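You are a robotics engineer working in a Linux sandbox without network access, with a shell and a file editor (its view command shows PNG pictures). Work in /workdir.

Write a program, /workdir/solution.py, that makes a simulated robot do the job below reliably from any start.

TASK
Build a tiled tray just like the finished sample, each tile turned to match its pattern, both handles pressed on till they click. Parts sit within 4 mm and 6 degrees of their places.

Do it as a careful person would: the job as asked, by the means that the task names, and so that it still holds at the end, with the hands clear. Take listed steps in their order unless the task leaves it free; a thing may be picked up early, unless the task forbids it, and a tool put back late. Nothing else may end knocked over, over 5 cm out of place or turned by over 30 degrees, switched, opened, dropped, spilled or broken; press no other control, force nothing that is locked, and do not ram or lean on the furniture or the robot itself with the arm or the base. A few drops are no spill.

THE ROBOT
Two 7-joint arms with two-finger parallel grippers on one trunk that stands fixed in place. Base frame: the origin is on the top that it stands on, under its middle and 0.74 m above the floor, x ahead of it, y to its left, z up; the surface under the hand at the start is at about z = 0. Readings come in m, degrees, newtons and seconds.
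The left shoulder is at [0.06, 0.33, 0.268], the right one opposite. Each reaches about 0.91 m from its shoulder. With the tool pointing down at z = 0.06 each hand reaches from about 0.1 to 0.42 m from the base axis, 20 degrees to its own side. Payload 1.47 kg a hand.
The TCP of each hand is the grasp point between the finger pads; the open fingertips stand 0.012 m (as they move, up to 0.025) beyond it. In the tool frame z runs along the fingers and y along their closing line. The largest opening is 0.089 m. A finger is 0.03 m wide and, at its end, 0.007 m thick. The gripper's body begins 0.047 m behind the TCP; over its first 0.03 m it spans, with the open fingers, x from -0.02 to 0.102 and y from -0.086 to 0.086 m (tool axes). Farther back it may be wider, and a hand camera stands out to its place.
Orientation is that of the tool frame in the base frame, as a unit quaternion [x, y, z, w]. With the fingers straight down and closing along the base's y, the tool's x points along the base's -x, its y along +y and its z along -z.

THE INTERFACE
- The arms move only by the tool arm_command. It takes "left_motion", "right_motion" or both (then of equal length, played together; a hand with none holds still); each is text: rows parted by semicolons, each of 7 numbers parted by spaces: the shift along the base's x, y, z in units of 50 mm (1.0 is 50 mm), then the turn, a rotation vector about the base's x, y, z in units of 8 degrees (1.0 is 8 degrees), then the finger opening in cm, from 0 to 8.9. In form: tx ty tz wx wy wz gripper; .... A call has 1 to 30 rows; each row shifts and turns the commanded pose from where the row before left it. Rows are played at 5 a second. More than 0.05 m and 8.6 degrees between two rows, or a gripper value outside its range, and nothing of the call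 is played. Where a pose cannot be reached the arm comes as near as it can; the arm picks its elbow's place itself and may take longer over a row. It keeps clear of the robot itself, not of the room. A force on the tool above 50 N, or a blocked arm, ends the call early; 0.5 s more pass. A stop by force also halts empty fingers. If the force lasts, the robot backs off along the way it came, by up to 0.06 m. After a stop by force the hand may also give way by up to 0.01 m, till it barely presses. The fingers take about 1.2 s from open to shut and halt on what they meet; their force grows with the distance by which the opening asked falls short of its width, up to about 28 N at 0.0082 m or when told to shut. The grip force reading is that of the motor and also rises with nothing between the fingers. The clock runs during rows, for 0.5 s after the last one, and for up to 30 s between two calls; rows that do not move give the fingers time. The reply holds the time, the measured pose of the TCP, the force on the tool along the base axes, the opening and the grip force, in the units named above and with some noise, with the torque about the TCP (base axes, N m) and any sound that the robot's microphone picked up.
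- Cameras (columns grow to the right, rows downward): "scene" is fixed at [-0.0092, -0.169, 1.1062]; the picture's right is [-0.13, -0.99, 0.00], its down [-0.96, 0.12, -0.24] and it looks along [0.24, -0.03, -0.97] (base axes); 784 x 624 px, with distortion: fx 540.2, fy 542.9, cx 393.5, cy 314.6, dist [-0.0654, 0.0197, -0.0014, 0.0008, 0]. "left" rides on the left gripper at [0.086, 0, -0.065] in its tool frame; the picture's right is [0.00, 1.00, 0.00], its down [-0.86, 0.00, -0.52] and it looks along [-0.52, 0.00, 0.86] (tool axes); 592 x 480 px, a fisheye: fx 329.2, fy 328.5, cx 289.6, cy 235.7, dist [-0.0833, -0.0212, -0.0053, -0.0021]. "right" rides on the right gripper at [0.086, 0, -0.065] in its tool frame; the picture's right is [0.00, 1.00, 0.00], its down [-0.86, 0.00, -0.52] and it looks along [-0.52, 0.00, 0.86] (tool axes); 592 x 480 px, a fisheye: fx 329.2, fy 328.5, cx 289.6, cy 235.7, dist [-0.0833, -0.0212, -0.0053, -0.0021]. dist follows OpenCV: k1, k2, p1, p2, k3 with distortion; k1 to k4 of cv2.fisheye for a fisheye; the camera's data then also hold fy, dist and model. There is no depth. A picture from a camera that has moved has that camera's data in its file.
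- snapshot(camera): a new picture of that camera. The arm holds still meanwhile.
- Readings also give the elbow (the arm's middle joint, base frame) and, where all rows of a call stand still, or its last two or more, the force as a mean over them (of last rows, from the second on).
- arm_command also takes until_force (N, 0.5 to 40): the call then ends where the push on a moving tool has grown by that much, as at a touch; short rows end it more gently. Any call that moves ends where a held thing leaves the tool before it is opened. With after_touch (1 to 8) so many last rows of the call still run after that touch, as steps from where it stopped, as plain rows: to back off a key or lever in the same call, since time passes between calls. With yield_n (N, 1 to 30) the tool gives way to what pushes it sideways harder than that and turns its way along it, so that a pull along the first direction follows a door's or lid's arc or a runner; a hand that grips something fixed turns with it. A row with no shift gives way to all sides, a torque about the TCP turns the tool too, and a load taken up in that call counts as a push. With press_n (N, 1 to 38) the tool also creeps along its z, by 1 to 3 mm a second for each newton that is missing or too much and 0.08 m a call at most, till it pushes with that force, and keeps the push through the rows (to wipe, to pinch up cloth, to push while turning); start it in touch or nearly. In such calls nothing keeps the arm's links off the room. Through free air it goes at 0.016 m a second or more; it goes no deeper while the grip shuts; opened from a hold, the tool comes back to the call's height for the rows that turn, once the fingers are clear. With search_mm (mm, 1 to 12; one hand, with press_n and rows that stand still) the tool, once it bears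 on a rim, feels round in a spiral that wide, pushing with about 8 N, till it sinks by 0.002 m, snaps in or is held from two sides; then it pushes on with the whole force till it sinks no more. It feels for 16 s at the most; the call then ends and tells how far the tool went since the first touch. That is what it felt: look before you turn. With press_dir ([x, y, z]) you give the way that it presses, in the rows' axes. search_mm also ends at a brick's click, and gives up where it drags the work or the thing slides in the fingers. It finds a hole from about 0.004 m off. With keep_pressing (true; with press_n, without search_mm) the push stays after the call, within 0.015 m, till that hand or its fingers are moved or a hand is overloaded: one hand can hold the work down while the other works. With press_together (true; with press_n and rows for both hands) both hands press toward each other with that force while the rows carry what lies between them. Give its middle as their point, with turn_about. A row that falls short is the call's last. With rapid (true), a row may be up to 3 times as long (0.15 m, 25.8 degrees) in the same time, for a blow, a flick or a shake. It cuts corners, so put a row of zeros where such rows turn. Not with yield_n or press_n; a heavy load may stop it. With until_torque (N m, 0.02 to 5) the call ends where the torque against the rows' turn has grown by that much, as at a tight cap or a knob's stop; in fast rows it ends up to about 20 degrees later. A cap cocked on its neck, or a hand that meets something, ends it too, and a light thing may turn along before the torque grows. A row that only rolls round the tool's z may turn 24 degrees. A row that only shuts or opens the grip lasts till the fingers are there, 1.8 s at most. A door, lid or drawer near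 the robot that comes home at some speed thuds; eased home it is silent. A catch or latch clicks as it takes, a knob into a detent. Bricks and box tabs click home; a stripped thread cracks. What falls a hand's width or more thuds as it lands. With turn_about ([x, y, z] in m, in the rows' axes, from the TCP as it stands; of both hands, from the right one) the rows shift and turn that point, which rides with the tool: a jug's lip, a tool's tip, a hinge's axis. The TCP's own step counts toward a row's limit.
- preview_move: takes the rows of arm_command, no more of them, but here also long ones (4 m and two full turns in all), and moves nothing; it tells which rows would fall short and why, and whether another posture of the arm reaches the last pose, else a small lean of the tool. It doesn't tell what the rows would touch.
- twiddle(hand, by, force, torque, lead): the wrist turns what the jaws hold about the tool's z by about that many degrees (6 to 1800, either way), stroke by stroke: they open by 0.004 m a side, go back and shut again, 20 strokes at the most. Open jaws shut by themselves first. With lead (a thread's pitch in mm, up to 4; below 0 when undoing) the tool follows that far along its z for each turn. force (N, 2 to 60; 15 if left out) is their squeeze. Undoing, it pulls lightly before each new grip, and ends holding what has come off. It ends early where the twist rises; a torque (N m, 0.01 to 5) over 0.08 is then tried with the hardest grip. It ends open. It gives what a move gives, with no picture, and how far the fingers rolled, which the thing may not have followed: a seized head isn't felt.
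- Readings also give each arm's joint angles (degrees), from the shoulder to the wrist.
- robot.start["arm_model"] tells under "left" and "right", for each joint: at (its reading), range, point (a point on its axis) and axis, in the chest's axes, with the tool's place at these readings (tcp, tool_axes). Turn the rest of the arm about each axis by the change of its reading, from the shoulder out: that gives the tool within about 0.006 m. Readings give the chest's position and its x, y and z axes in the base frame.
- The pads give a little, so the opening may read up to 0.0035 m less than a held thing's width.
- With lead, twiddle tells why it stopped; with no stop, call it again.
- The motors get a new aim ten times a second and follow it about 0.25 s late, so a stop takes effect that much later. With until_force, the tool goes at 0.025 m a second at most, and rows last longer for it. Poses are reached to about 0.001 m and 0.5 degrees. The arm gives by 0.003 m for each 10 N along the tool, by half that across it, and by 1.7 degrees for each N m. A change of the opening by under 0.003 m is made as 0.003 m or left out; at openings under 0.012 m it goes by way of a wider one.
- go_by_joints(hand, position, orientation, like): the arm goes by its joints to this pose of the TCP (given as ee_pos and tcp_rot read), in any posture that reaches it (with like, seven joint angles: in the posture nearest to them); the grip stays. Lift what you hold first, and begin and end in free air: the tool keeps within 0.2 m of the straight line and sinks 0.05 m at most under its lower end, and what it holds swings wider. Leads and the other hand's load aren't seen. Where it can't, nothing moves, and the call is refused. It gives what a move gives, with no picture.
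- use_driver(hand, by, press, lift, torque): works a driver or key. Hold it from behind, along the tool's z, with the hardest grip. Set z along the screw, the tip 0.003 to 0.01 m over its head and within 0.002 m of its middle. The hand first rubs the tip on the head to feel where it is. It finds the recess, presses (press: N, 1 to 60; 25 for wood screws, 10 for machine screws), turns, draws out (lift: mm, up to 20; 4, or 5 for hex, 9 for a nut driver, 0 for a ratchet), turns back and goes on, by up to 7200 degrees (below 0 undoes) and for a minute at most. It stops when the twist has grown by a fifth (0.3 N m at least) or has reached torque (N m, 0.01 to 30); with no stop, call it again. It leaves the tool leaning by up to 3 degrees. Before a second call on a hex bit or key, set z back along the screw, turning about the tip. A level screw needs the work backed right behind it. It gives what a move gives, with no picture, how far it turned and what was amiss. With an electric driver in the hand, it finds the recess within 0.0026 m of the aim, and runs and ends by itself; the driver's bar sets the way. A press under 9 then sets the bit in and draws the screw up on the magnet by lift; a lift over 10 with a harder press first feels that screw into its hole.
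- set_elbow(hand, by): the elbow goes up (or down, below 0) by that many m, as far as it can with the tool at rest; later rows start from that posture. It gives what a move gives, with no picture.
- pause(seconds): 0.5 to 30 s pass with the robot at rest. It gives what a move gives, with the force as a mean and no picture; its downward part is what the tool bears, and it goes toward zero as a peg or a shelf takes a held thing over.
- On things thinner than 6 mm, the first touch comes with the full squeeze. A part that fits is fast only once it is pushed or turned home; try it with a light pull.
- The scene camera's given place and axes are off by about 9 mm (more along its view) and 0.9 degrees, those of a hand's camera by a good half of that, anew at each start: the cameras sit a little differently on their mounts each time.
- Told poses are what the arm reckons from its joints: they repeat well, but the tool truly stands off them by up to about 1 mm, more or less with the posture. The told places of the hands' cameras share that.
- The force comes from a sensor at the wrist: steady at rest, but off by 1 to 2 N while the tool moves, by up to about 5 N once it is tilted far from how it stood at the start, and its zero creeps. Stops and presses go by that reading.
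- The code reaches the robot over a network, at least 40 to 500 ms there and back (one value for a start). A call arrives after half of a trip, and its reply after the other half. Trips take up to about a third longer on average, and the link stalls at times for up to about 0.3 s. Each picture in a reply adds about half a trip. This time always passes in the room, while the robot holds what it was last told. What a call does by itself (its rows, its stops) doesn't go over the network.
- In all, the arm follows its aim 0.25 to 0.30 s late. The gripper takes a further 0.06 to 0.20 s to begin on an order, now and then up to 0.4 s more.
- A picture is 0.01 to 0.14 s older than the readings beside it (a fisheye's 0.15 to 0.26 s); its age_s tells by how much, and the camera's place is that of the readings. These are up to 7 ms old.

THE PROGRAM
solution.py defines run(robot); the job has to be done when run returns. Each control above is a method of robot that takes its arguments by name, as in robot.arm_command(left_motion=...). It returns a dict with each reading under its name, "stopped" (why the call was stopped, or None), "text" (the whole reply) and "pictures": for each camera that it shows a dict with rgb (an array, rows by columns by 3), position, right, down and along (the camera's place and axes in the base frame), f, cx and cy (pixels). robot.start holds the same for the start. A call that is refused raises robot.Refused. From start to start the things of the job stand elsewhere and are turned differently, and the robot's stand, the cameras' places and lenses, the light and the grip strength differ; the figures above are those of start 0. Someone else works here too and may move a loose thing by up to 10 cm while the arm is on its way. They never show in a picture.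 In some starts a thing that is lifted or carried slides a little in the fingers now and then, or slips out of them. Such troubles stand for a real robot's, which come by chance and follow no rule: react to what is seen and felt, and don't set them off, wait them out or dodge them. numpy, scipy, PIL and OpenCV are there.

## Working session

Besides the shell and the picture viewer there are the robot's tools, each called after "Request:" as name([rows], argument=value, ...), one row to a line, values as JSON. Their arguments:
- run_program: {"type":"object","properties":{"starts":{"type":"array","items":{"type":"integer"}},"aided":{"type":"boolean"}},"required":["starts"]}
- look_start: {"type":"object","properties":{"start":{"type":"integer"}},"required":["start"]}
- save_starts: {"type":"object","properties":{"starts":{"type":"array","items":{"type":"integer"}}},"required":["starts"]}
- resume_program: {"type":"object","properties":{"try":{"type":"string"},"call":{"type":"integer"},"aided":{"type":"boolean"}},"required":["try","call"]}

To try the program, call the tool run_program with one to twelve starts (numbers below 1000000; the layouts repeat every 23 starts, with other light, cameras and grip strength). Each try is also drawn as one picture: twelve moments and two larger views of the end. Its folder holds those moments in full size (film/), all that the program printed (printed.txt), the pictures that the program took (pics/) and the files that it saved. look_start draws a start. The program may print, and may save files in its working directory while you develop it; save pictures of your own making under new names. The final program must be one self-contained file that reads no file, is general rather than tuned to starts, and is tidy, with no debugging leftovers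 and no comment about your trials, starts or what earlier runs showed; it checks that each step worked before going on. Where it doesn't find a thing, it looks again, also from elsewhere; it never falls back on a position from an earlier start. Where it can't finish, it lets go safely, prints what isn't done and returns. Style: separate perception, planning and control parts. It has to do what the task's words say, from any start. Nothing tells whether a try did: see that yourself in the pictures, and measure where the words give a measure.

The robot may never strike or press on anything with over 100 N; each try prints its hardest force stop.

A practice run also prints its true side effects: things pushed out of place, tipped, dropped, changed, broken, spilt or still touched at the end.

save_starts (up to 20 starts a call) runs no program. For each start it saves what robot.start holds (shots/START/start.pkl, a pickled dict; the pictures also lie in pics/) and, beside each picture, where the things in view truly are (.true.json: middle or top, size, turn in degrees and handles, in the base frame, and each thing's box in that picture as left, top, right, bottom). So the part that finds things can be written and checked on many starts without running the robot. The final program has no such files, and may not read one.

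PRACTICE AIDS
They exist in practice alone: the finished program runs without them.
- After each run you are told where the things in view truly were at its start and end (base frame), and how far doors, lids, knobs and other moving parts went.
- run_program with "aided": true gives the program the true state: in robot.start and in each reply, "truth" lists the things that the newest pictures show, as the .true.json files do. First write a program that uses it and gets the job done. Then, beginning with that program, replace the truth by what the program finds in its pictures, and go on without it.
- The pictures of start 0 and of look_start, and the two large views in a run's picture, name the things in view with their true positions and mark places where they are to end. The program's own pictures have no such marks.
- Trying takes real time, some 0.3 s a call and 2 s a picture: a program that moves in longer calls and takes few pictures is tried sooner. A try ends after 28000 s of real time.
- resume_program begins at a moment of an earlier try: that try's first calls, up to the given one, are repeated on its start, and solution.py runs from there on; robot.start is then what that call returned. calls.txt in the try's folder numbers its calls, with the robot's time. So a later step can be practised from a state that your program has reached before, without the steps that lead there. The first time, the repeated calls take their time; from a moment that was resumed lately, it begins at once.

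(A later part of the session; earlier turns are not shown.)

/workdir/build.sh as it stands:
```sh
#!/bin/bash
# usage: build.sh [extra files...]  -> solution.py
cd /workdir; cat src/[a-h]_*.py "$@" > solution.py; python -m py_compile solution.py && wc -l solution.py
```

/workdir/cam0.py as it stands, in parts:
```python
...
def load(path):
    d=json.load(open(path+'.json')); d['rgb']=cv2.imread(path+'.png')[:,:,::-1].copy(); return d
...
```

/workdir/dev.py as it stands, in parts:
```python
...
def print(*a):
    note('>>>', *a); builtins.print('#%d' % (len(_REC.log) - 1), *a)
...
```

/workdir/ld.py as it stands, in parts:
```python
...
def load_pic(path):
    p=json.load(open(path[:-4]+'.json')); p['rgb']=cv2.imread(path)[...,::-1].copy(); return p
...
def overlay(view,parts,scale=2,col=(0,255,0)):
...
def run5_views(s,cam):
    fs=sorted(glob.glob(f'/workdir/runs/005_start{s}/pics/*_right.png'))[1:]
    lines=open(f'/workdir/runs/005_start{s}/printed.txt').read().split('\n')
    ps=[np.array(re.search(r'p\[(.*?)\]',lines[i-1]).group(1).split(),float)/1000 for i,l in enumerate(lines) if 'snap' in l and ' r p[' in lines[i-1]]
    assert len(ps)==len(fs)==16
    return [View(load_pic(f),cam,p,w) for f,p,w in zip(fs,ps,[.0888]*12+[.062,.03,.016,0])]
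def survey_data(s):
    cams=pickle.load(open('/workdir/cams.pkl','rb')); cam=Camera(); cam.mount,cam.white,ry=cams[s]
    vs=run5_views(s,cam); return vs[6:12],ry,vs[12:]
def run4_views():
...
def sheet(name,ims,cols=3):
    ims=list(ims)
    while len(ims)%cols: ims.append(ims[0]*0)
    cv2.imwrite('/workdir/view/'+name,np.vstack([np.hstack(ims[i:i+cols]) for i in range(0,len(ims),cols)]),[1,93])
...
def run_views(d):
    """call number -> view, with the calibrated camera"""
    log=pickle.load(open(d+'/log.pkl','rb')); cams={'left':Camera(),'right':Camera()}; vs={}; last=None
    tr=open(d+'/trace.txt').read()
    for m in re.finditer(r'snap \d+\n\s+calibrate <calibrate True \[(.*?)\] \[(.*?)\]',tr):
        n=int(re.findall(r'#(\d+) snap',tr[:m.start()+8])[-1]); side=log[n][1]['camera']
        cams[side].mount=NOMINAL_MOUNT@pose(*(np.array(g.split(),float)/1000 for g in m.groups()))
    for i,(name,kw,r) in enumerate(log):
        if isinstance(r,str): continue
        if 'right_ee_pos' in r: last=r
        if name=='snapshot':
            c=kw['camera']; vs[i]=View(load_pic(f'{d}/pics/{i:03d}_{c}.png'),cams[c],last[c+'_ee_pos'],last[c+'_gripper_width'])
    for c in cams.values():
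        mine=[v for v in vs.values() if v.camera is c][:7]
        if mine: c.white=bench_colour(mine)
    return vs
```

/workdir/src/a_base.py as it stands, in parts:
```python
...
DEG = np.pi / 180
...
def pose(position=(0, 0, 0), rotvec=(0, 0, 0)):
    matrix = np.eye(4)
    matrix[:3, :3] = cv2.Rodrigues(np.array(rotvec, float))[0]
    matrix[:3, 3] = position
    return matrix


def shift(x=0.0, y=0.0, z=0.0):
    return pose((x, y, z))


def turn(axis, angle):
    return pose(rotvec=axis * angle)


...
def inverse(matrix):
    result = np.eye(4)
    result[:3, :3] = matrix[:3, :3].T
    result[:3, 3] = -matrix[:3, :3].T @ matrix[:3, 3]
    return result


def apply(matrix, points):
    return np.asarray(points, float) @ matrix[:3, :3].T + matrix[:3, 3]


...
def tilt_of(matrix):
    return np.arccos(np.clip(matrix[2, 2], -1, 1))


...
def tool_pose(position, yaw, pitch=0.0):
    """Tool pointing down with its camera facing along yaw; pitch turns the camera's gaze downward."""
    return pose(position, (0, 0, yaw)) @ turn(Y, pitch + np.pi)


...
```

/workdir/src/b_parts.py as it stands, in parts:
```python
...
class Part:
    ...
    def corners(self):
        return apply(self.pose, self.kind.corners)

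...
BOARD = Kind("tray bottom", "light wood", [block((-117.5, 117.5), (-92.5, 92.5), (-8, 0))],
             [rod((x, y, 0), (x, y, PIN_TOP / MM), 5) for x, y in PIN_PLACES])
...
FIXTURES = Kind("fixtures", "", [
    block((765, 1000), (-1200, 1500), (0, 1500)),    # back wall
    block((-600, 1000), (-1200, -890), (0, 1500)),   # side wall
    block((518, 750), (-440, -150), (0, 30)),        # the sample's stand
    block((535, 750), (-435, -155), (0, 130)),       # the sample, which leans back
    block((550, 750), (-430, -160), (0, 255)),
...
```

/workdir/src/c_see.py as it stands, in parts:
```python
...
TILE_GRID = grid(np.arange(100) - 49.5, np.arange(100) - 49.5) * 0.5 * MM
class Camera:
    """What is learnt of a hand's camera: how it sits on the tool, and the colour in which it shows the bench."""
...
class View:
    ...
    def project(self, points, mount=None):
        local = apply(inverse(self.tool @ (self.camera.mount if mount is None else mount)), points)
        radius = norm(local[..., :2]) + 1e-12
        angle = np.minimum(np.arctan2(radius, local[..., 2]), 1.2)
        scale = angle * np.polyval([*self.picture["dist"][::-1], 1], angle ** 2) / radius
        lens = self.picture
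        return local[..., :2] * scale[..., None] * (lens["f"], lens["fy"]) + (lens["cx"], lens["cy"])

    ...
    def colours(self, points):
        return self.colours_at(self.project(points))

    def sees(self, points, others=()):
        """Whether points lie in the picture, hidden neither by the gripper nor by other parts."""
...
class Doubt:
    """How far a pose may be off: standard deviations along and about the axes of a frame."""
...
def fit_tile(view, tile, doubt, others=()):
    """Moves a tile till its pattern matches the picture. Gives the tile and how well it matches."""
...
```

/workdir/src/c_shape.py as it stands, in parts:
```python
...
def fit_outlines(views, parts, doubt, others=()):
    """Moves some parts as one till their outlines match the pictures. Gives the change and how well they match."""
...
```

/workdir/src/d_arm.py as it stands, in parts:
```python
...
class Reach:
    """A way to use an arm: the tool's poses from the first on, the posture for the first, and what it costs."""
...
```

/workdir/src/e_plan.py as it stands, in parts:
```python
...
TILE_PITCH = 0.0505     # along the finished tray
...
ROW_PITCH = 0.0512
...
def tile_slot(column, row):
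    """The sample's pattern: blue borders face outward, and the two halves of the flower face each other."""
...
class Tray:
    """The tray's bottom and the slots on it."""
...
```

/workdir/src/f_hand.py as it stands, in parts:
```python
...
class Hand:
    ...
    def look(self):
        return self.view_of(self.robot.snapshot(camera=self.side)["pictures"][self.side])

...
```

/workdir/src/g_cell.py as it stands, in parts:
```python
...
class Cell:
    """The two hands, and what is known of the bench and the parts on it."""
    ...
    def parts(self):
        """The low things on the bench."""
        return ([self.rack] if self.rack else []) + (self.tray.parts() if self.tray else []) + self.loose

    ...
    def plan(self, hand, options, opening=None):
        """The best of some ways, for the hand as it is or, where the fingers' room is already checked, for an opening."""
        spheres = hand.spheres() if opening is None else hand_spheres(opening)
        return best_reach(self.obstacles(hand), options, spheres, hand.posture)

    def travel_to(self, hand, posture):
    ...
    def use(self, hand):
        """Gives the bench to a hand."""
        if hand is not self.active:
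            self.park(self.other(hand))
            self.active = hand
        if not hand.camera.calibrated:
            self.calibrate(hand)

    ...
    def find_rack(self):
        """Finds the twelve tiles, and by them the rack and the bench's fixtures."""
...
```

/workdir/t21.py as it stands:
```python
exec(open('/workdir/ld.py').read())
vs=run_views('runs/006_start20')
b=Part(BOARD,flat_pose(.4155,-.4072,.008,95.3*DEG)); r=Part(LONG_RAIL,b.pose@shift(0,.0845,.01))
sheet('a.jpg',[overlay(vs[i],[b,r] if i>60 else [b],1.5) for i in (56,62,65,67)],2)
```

View /workdir/view/a.jpg

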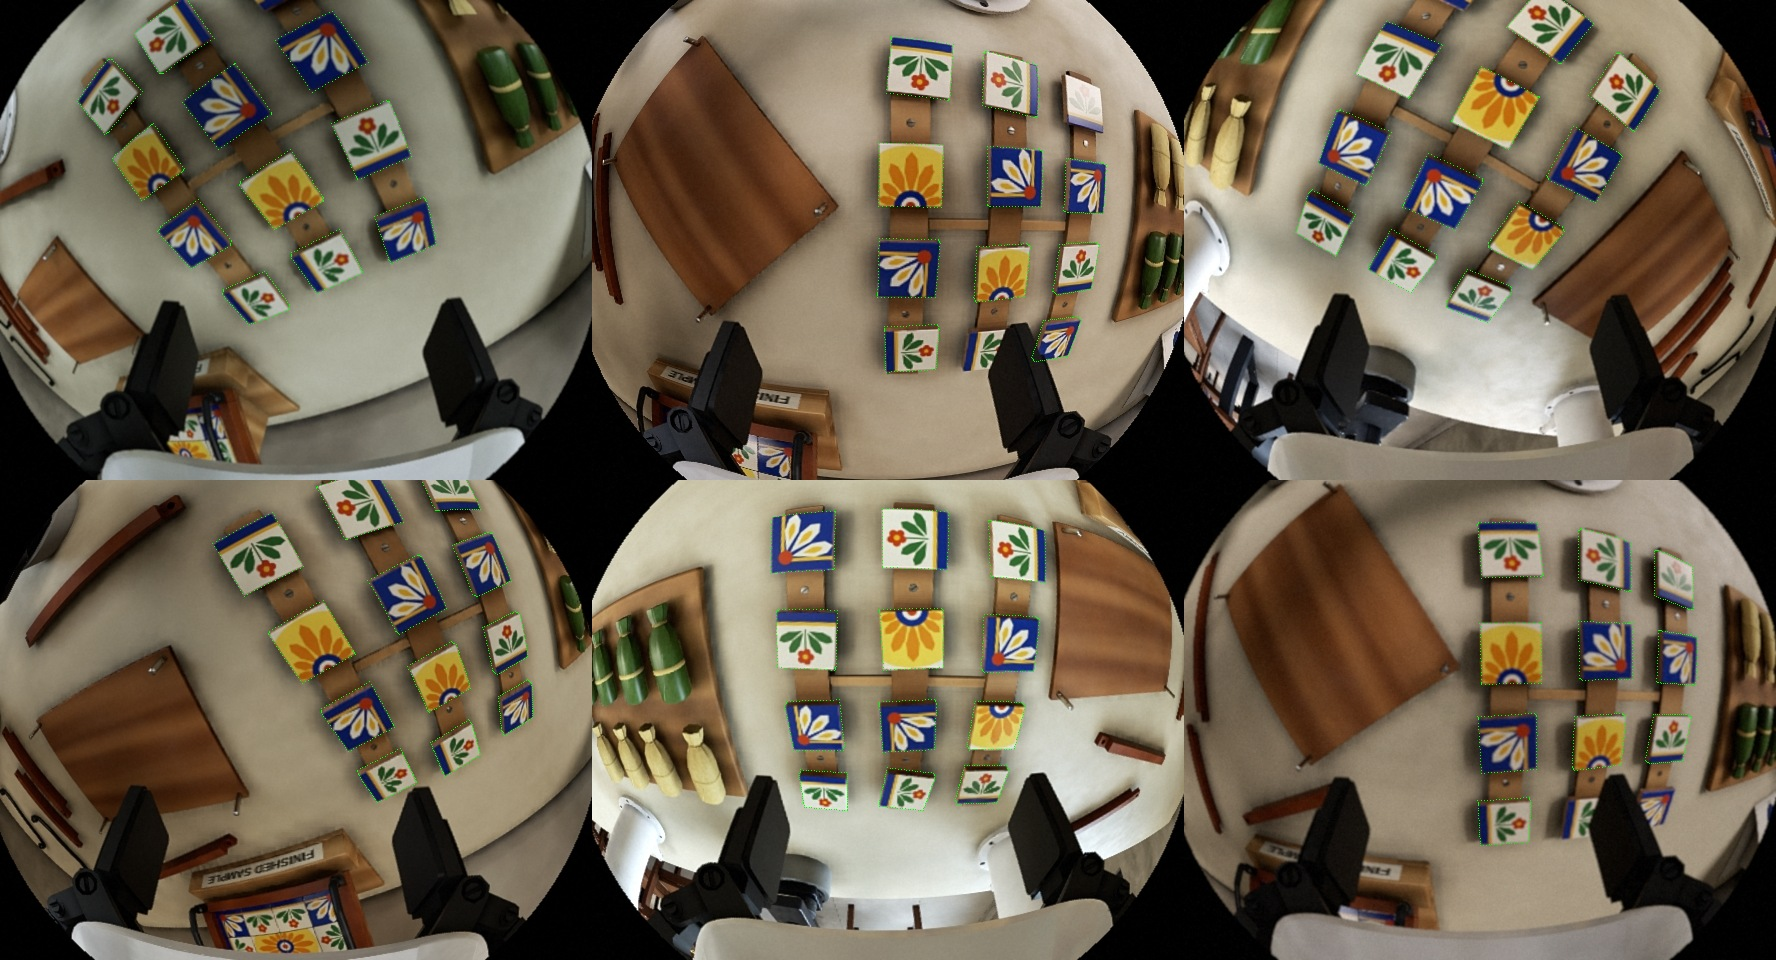

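```bash
cd /workdir && python - <<'E'
s=open('ld.py').read()
s=s.replace("load_pic(f'{d}/pics/{i:03d}_{c}.png')","load_pic(files.pop(0))").replace("    tr=open(d+'/trace.txt').read()\n","    tr=open(d+'/trace.txt').read(); files=[f for f in sorted(glob.glob(d+'/pics/*.png'),key=lambda f:int(os.path.basename(f).split('_')[0])) if '/000_' not in f]\n")
open('ld.py','w').write(s)
E
python t21.py
```

```text
(no output)
```

View /workdir/view/a.jpg

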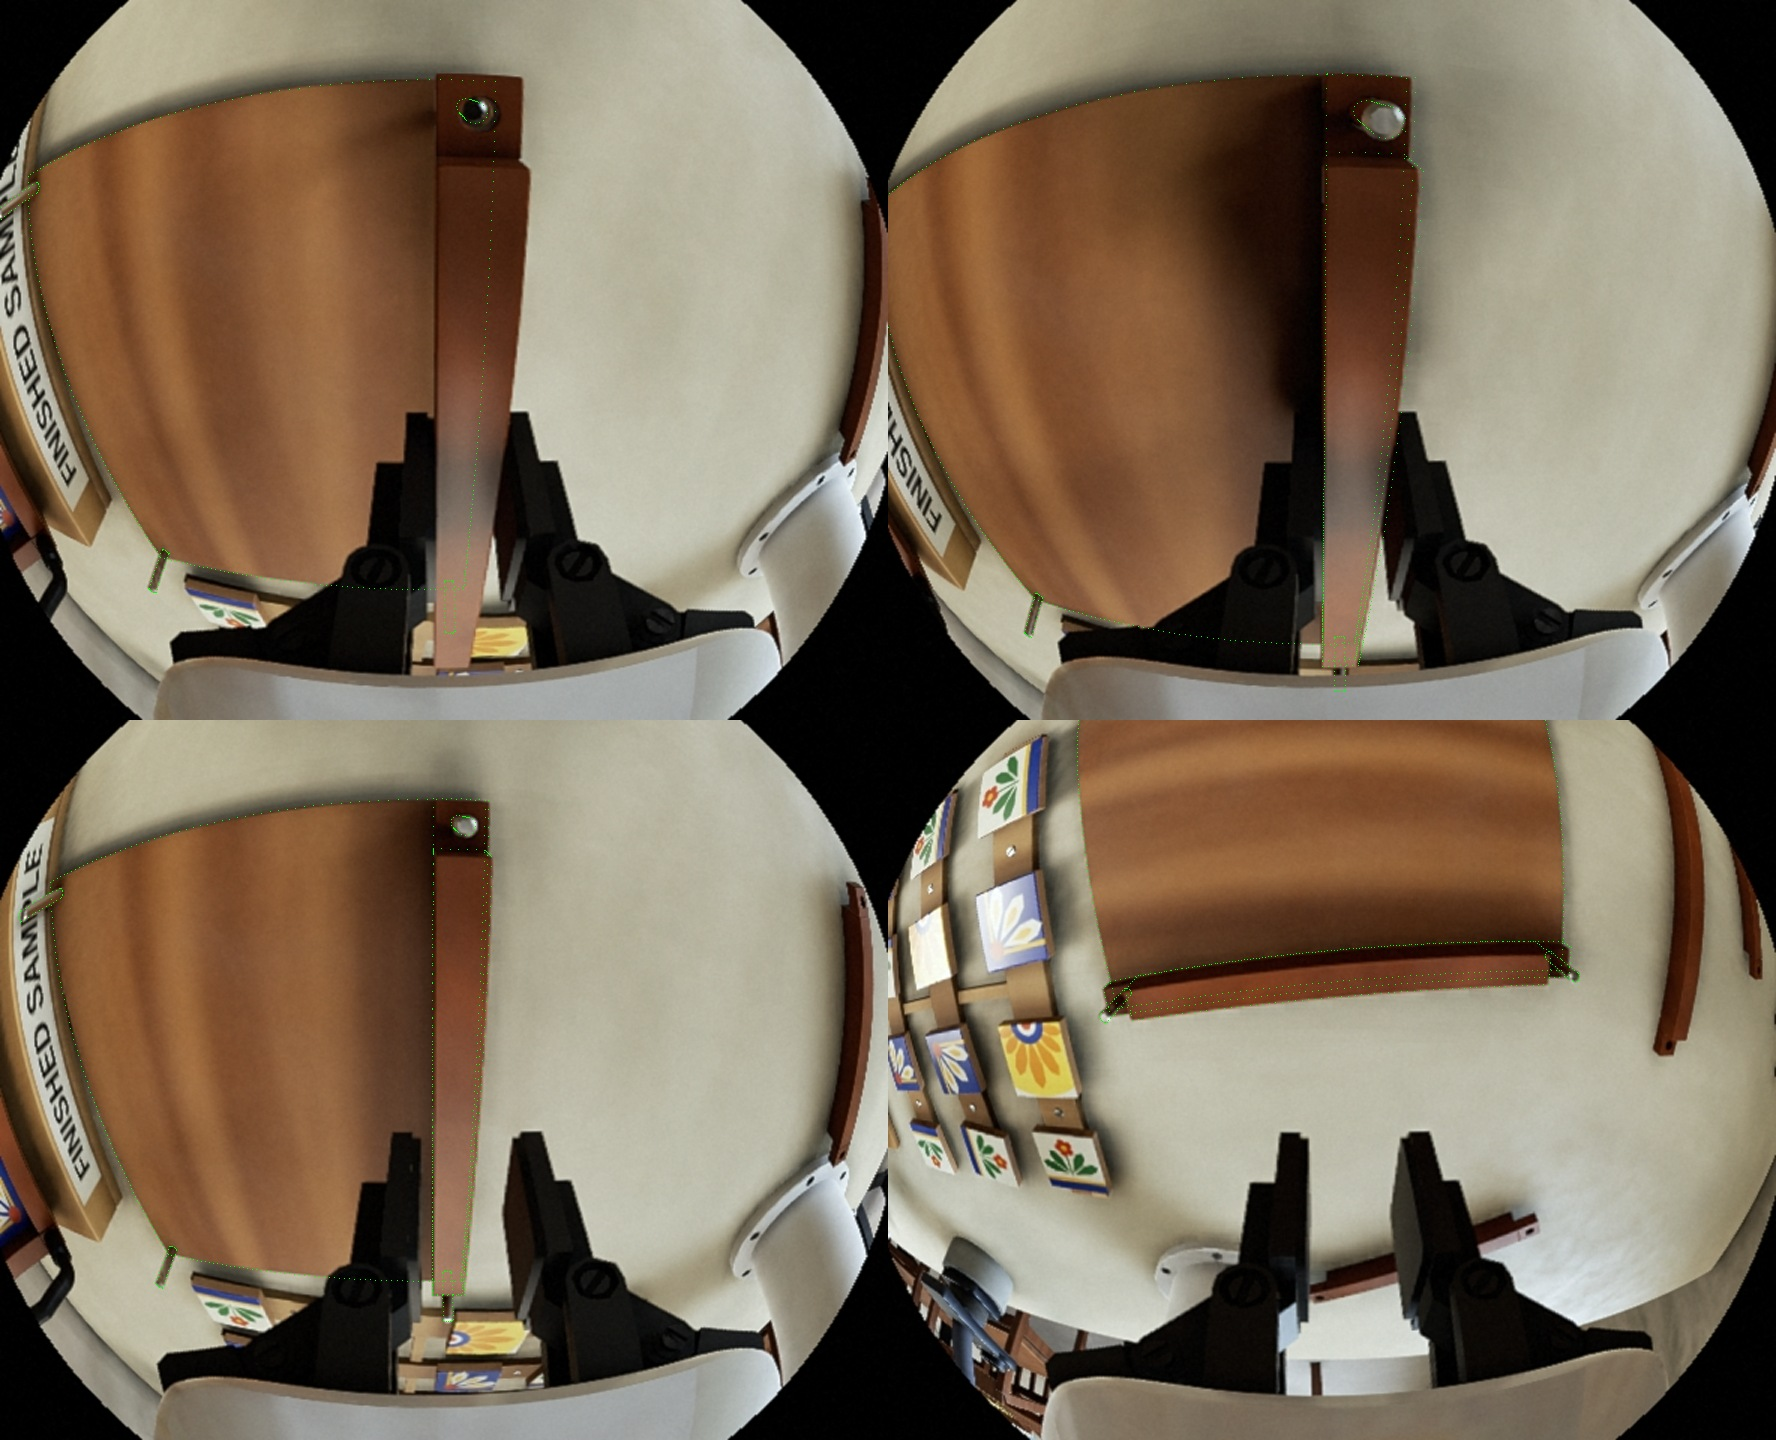

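```bash
cd /workdir && cat > t22.py <<'E'
exec(open('/workdir/ld.py').read())
vs=run_views('runs/006_start20')
ks=[k for k in vs if 5<k<34 or 68<k<85]
ims=[]
for k in ks:
    v=vs[k]; P=np.array([[.6,-.45,.1]])
    if v.sees(P)[0]:
        im=overlay(v,[Part(FIXTURES,shift(y=-.153))],1); cv2.putText(im,str(k),(10,30),0,1,(255,255,255),2); ims.append(im)
print(len(ims)); sheet('a.jpg',ims[:6],3)
E
python t22.py
```

```text
0Traceback (most recent call last):
  File "/workdir/t22.py", line 9, in <module>
    print(len(ims)); sheet('a.jpg',ims[:6],3)
                     ~~~~~^^^^^^^^^^^^^^^^^^^
  File "<string>", line 50, in sheet
    return _nx.concatenate(arrs, 0, dtype=dtype, casting=casting)
           ~~~~~~~~~~~~~~~^^^^^^^^^^^^^^^^^^^^^^^^^^^^^^^^^^^^^^^
ValueError: need at least one array to concatenate
```

View /workdir/view/a.jpg

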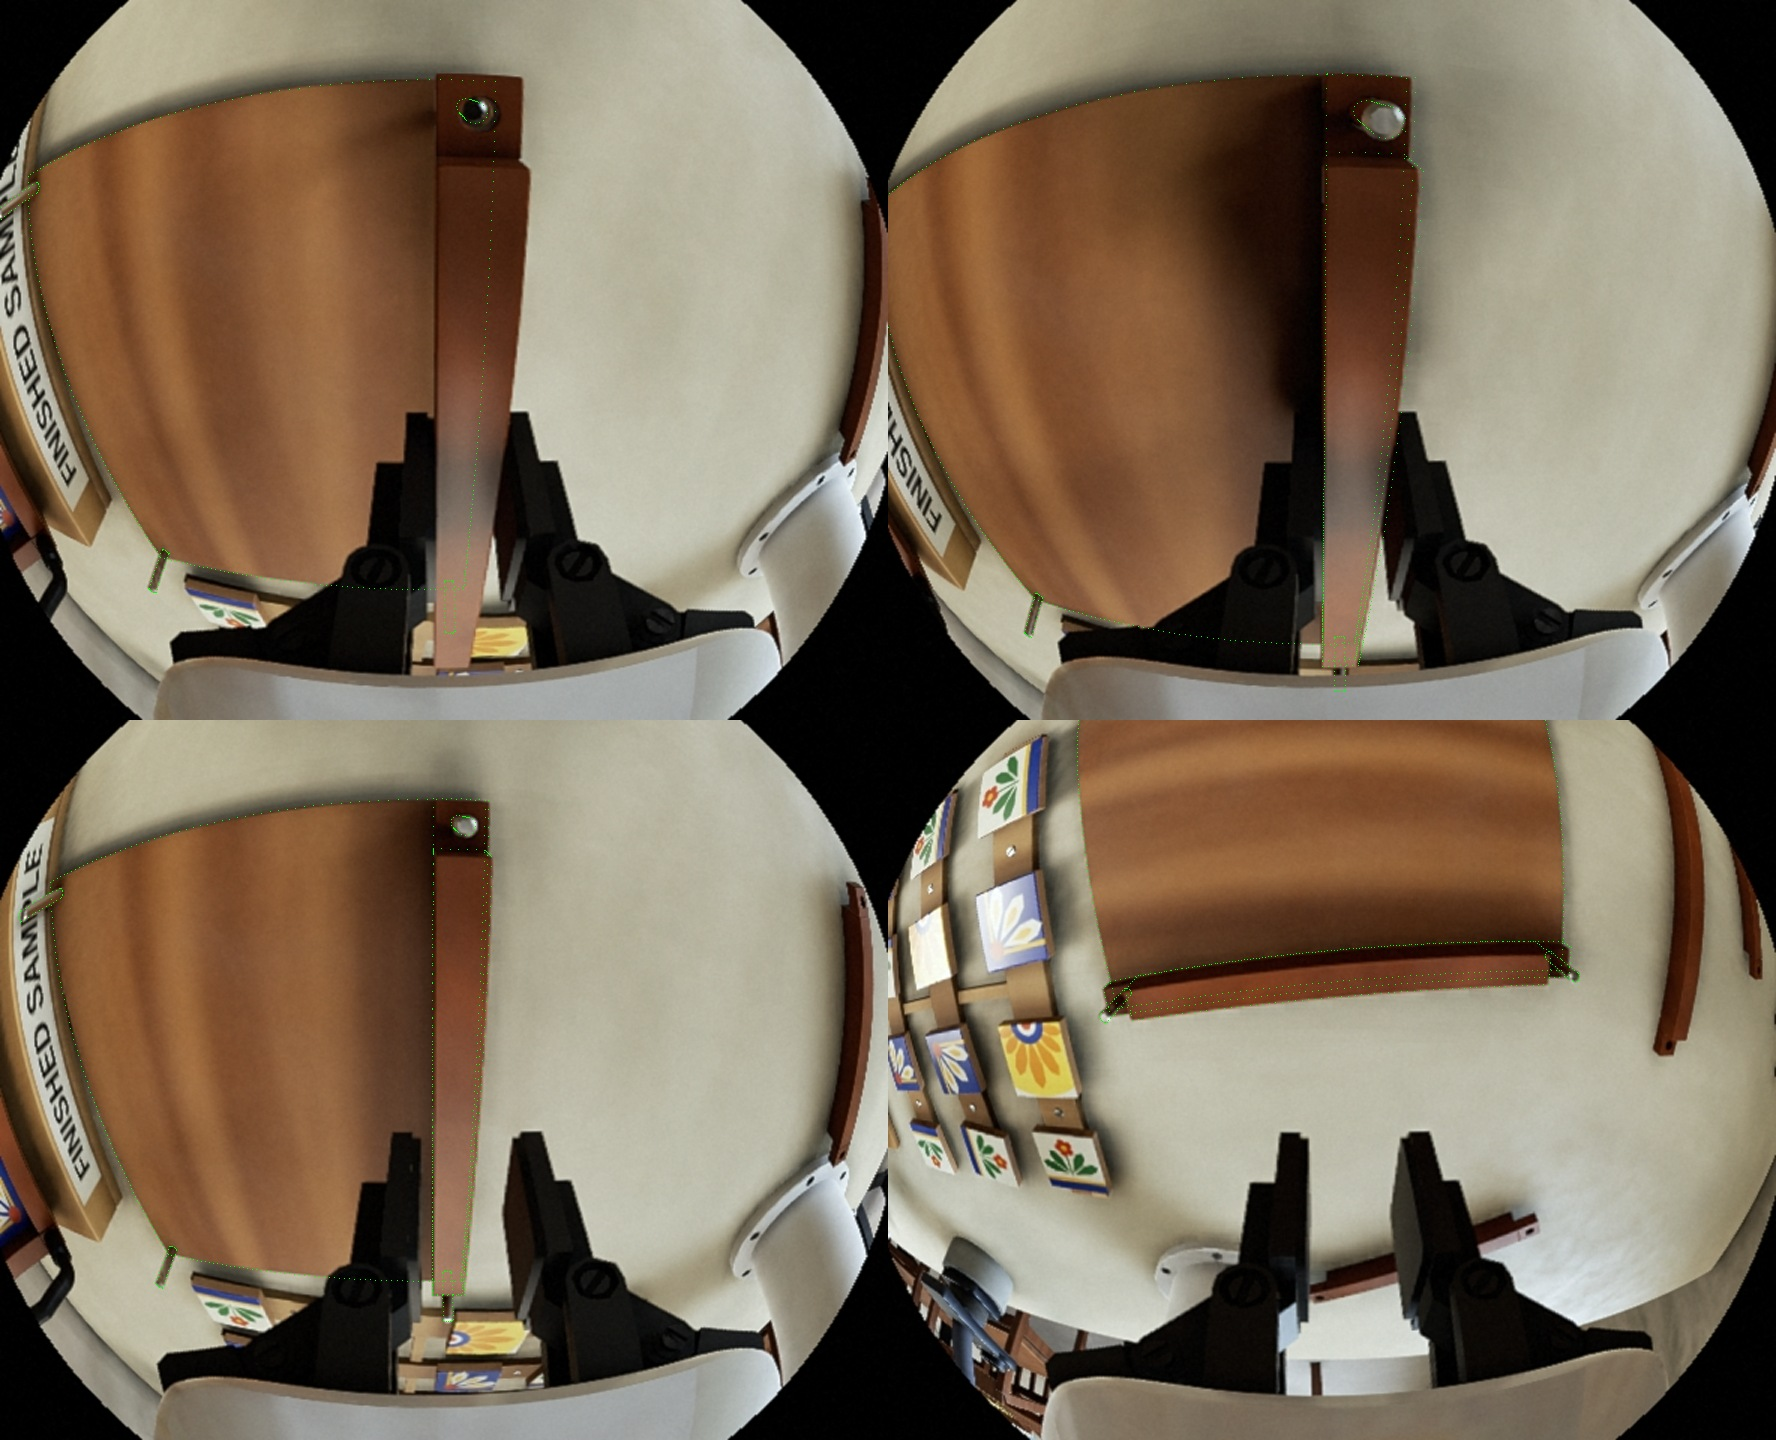

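```bash
cd /workdir && cat > t22.py <<'E'
exec(open('/workdir/ld.py').read())
cams=pickle.load(open('/workdir/cams.pkl','rb'))
out=[]
for s in cams:
    cam=Camera(); cam.mount,cam.white,ry=cams[s]
    try: vs=run5_views(s,cam)
    except Exception as e: continue
    if s==0: vs+=run4_views()
    for k,v in enumerate(vs):
        P=np.array([[.56,ry-.295+dy,.03] for dy in(-.1,0,.1)]+[[.66,ry-.295+dy,.2] for dy in(-.1,0,.1)])
        n=v.sees(P).sum()
        if n>=4: out.append((n,s,k,v,ry)); print(s,k,n,v.eye-(0,ry,0))
out.sort(key=lambda o:-o[0])
ims=[]
for n,s,k,v,ry in out[:6]:
    im=overlay(v,[Part(FIXTURES,shift(y=ry))],1); cv2.putText(im,f'{s} {k}',(10,30),0,1,(255,255,255),2); ims.append(im)
sheet('a.jpg',ims,3)
E
python t22.py
```

```text
7 8 4 [ 0.42 -0.48  0.35]
14 7 4 [ 0.36 -0.35  0.34]
20 7 4 [ 0.37 -0.36  0.35]
10 7 4 [ 0.36 -0.14  0.34]
```

```bash
cd /workdir && cat > x2.py <<'E'

def run(robot):
    cell = Cell(robot); cell.find_rack(); hand = cell.right; cell.use(hand)
    ry = cell.rack.pose[1, 3]; print('ry', ry)
    for p, yaw, pitch in (((.46, -.295, .2), 0, -30), ((.47, -.47, .17), 35, -30), ((.47, -.12, .17), -35, -30), ((.56, -.54, .16), 80, -30), ((.56, -.05, .16), -80, -30), ((.5, -.295, .36), 0, 0)):
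        reach = cell.plan(hand, [Reach([tool_pose(np.array(p) + (0, ry, 0), yaw * DEG, pitch * DEG)])])
        if reach is None:
            print('no', p); continue
        try:
            cell.travel_to(hand, reach.posture); hand.look()
        except Trouble as t: print(t)
E
./build.sh x2.py dev.py
```

```text
1950 solution.py
```

Request:
run_program(starts=[14])

```text
start 14: the program ran to its end; ended at 71 s after 35 calls; force stops 0; side effects: none; picture: runs/007_start14/film.png
truly, at the start (base frame, m): tray bottom middle [0.321, -0.205, 0.02], turned -7.0 degrees; corner tile middle [0.285, 0.048, 0.013], turned -87.0 degrees; border tile middle [0.2, 0.048, 0.013], turned -4.0 degrees; border tile middle [0.457, 0.05, 0.013], turned 177.0 degrees; corner tile middle [0.455, 0.135, 0.013], turned -2.0 degrees; border tile middle [0.37, 0.135, 0.013], turned -91.0 degrees; flower tile middle [0.285, -0.039, 0.013], turned 0.0 degrees; flower tile middle [0.37, 0.048, 0.013], turned 3.0 degrees; border tile middle [0.2, 0.135, 0.013], turned -92.0 degrees; corner tile middle [0.285, 0.135, 0.013], turned 1.0 degrees; border tile middle [0.2, -0.039, 0.013], turned 93.0 degrees; border tile middle [0.448, -0.035, 0.013], turned -179.0 degrees; corner tile middle [0.37, -0.043, 0.013], turned 7.0 degrees; long rail middle [0.294, -0.348, 0.01], turned 6.0 degrees; short rail middle [0.17, -0.51, 0.01], turned -152.0 degrees; long rail middle [0.271, -0.412, 0.01], turned 7.0 degrees
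truly, at the end (base frame, m): tray bottom middle [0.321, -0.205, 0.02], turned -7.0 degrees; corner tile middle [0.285, 0.048, 0.013], turned -87.0 degrees; border tile middle [0.2, 0.048, 0.013], turned -4.0 degrees; border tile middle [0.457, 0.05, 0.013], turned 177.0 degrees; corner tile middle [0.455, 0.135, 0.013], turned -2.0 degrees; border tile middle [0.37, 0.135, 0.013], turned -91.0 degrees; flower tile middle [0.285, -0.039, 0.013], turned 0.0 degrees; flower tile middle [0.37, 0.048, 0.013], turned 3.0 degrees; border tile middle [0.2, 0.135, 0.013], turned -92.0 degrees; corner tile middle [0.285, 0.135, 0.013], turned 1.0 degrees; border tile middle [0.2, -0.039, 0.013], turned 93.0 degrees; border tile middle [0.448, -0.035, 0.013], turned -179.0 degrees; corner tile middle [0.37, -0.043, 0.013], turned 7.0 degrees; long rail middle [0.294, -0.348, 0.01], turned 6.0 degrees; short rail middle [0.17, -0.51, 0.01], turned -152.0 degrees; long rail middle [0.271, -0.412, 0.01], turned 7.0 degrees
#16 ry 0.04861653265544941
#35 cpu 14 pics 13
```

```bash
cd /workdir && cat > t23.py <<'E'
exec(open('/workdir/ld.py').read())
vs=list(run_views('runs/007_start14').values())[-6:]; ry=.048
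v=vs[0]; best=None
slots=[tile_slot(c,r) for r in (1,-1,0) for c in (-1.5,-.5,.5,1.5)]
def S(x,y,z,lean): return shift(x,y,z)@turn(Y,-lean*DEG)@turn(Z,-np.pi/2)
for lean in (50,60,70):
  for x in np.arange(.58,.66,.01):
    for z in np.arange(.08,.15,.01):
      T=S(x,ry-.295,z,lean); sc=0
      for sl in slots[8:]:
        c=v.colours(apply(T@sl.place,TILE_GRID[2::5,2::5])); f=sl.kind.face[2::5,2::5]; sc+=np.corrcoef((c-c.mean((0,1))).ravel(),(f-f.mean((0,1))).ravel())[0,1]
      if best is None or sc>best[0]: best=(sc,T,x,z,lean)
print(best[0],best[2:]); T=best[1]
for it in range(4):
    obs=[]
    for v in vs:
        for sl in slots:
            t,m=fit_tile(v,Part(sl.kind,T@sl.place),Doubt((5,5,.01),(.1,.1,4),T@sl.place))
            if m>.85: obs.append((v,sl,v.project(t.pose[:3,3])))
    def res(u):
        TT=T@pose(u[:3],u[3:6]); return np.ravel([v.project(apply(TT,sl.place[:3,3]*(1+u[6],1+u[7],1)))-p for v,sl,p in obs])
    r=least_squares(res,np.zeros(8),loss='soft_l1'); T=T@pose(r.x[:3],r.x[3:6])
    print(len(obs),np.abs(r.fun).mean(),(T[:3,3]-(0,ry,0))*1000,tilt_of(T)/DEG,T[:3,0],(1+r.x[6])*TILE_PITCH*1000,(1+r.x[7])*ROW_PITCH*1000)
tray=Tray(Part(BOARD,T)); parts=[tray.bottom]+[Part(s.kind,T@s.place) for s in tray.long_rails+tray.short_rails+tray.handles]
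for p in parts[-2:]:
    ch,m=fit_outlines(vs,[p],Doubt((2,2,2),(1,1,1)),[]); print(m,(inverse(T)@ch@p.pose)[:3,3]*1000)
    c=p.corners(); print(c[c[:,0].argmin()]-(0,ry,0))
pickle.dump(T,open('sample.pkl','wb'))
sheet('a.jpg',[overlay(v,parts,1.5) for v in (vs[0],vs[1],vs[3],vs[4])],2)
E
python t23.py
```

```text
3.072614507057616 (np.float64(0.61), np.float64(0.11999999999999998), 50)
32 1.0069350704211448 [ 606.07 -295.34  122.35] 54.17918670369077 [ 0.02 -1.    0.02] 50.3424110677973 50.47745095201391
36 1.030996827441343 [ 605.61 -295.47  122.55] 54.73048995168247 [ 0.01 -1.    0.02] 50.35719655648824 50.307248155719826
37 1.0560865340118097 [ 605.57 -295.43  122.52] 54.78355958848101 [ 0.01 -1.    0.02] 50.33804737968557 50.29416919165809
37 1.0562814647939582 [ 605.57 -295.43  122.52] 54.783914036786946 [ 0.01 -1.    0.02] 50.33788062390618 50.29407396284376
0.8511734525617021 [109.96  -2.11  59.75]
[ 0.51 -0.41  0.09]
0.8214384392334774 [-109.18    2.05   59.26]
[ 0.51 -0.19  0.09]
```

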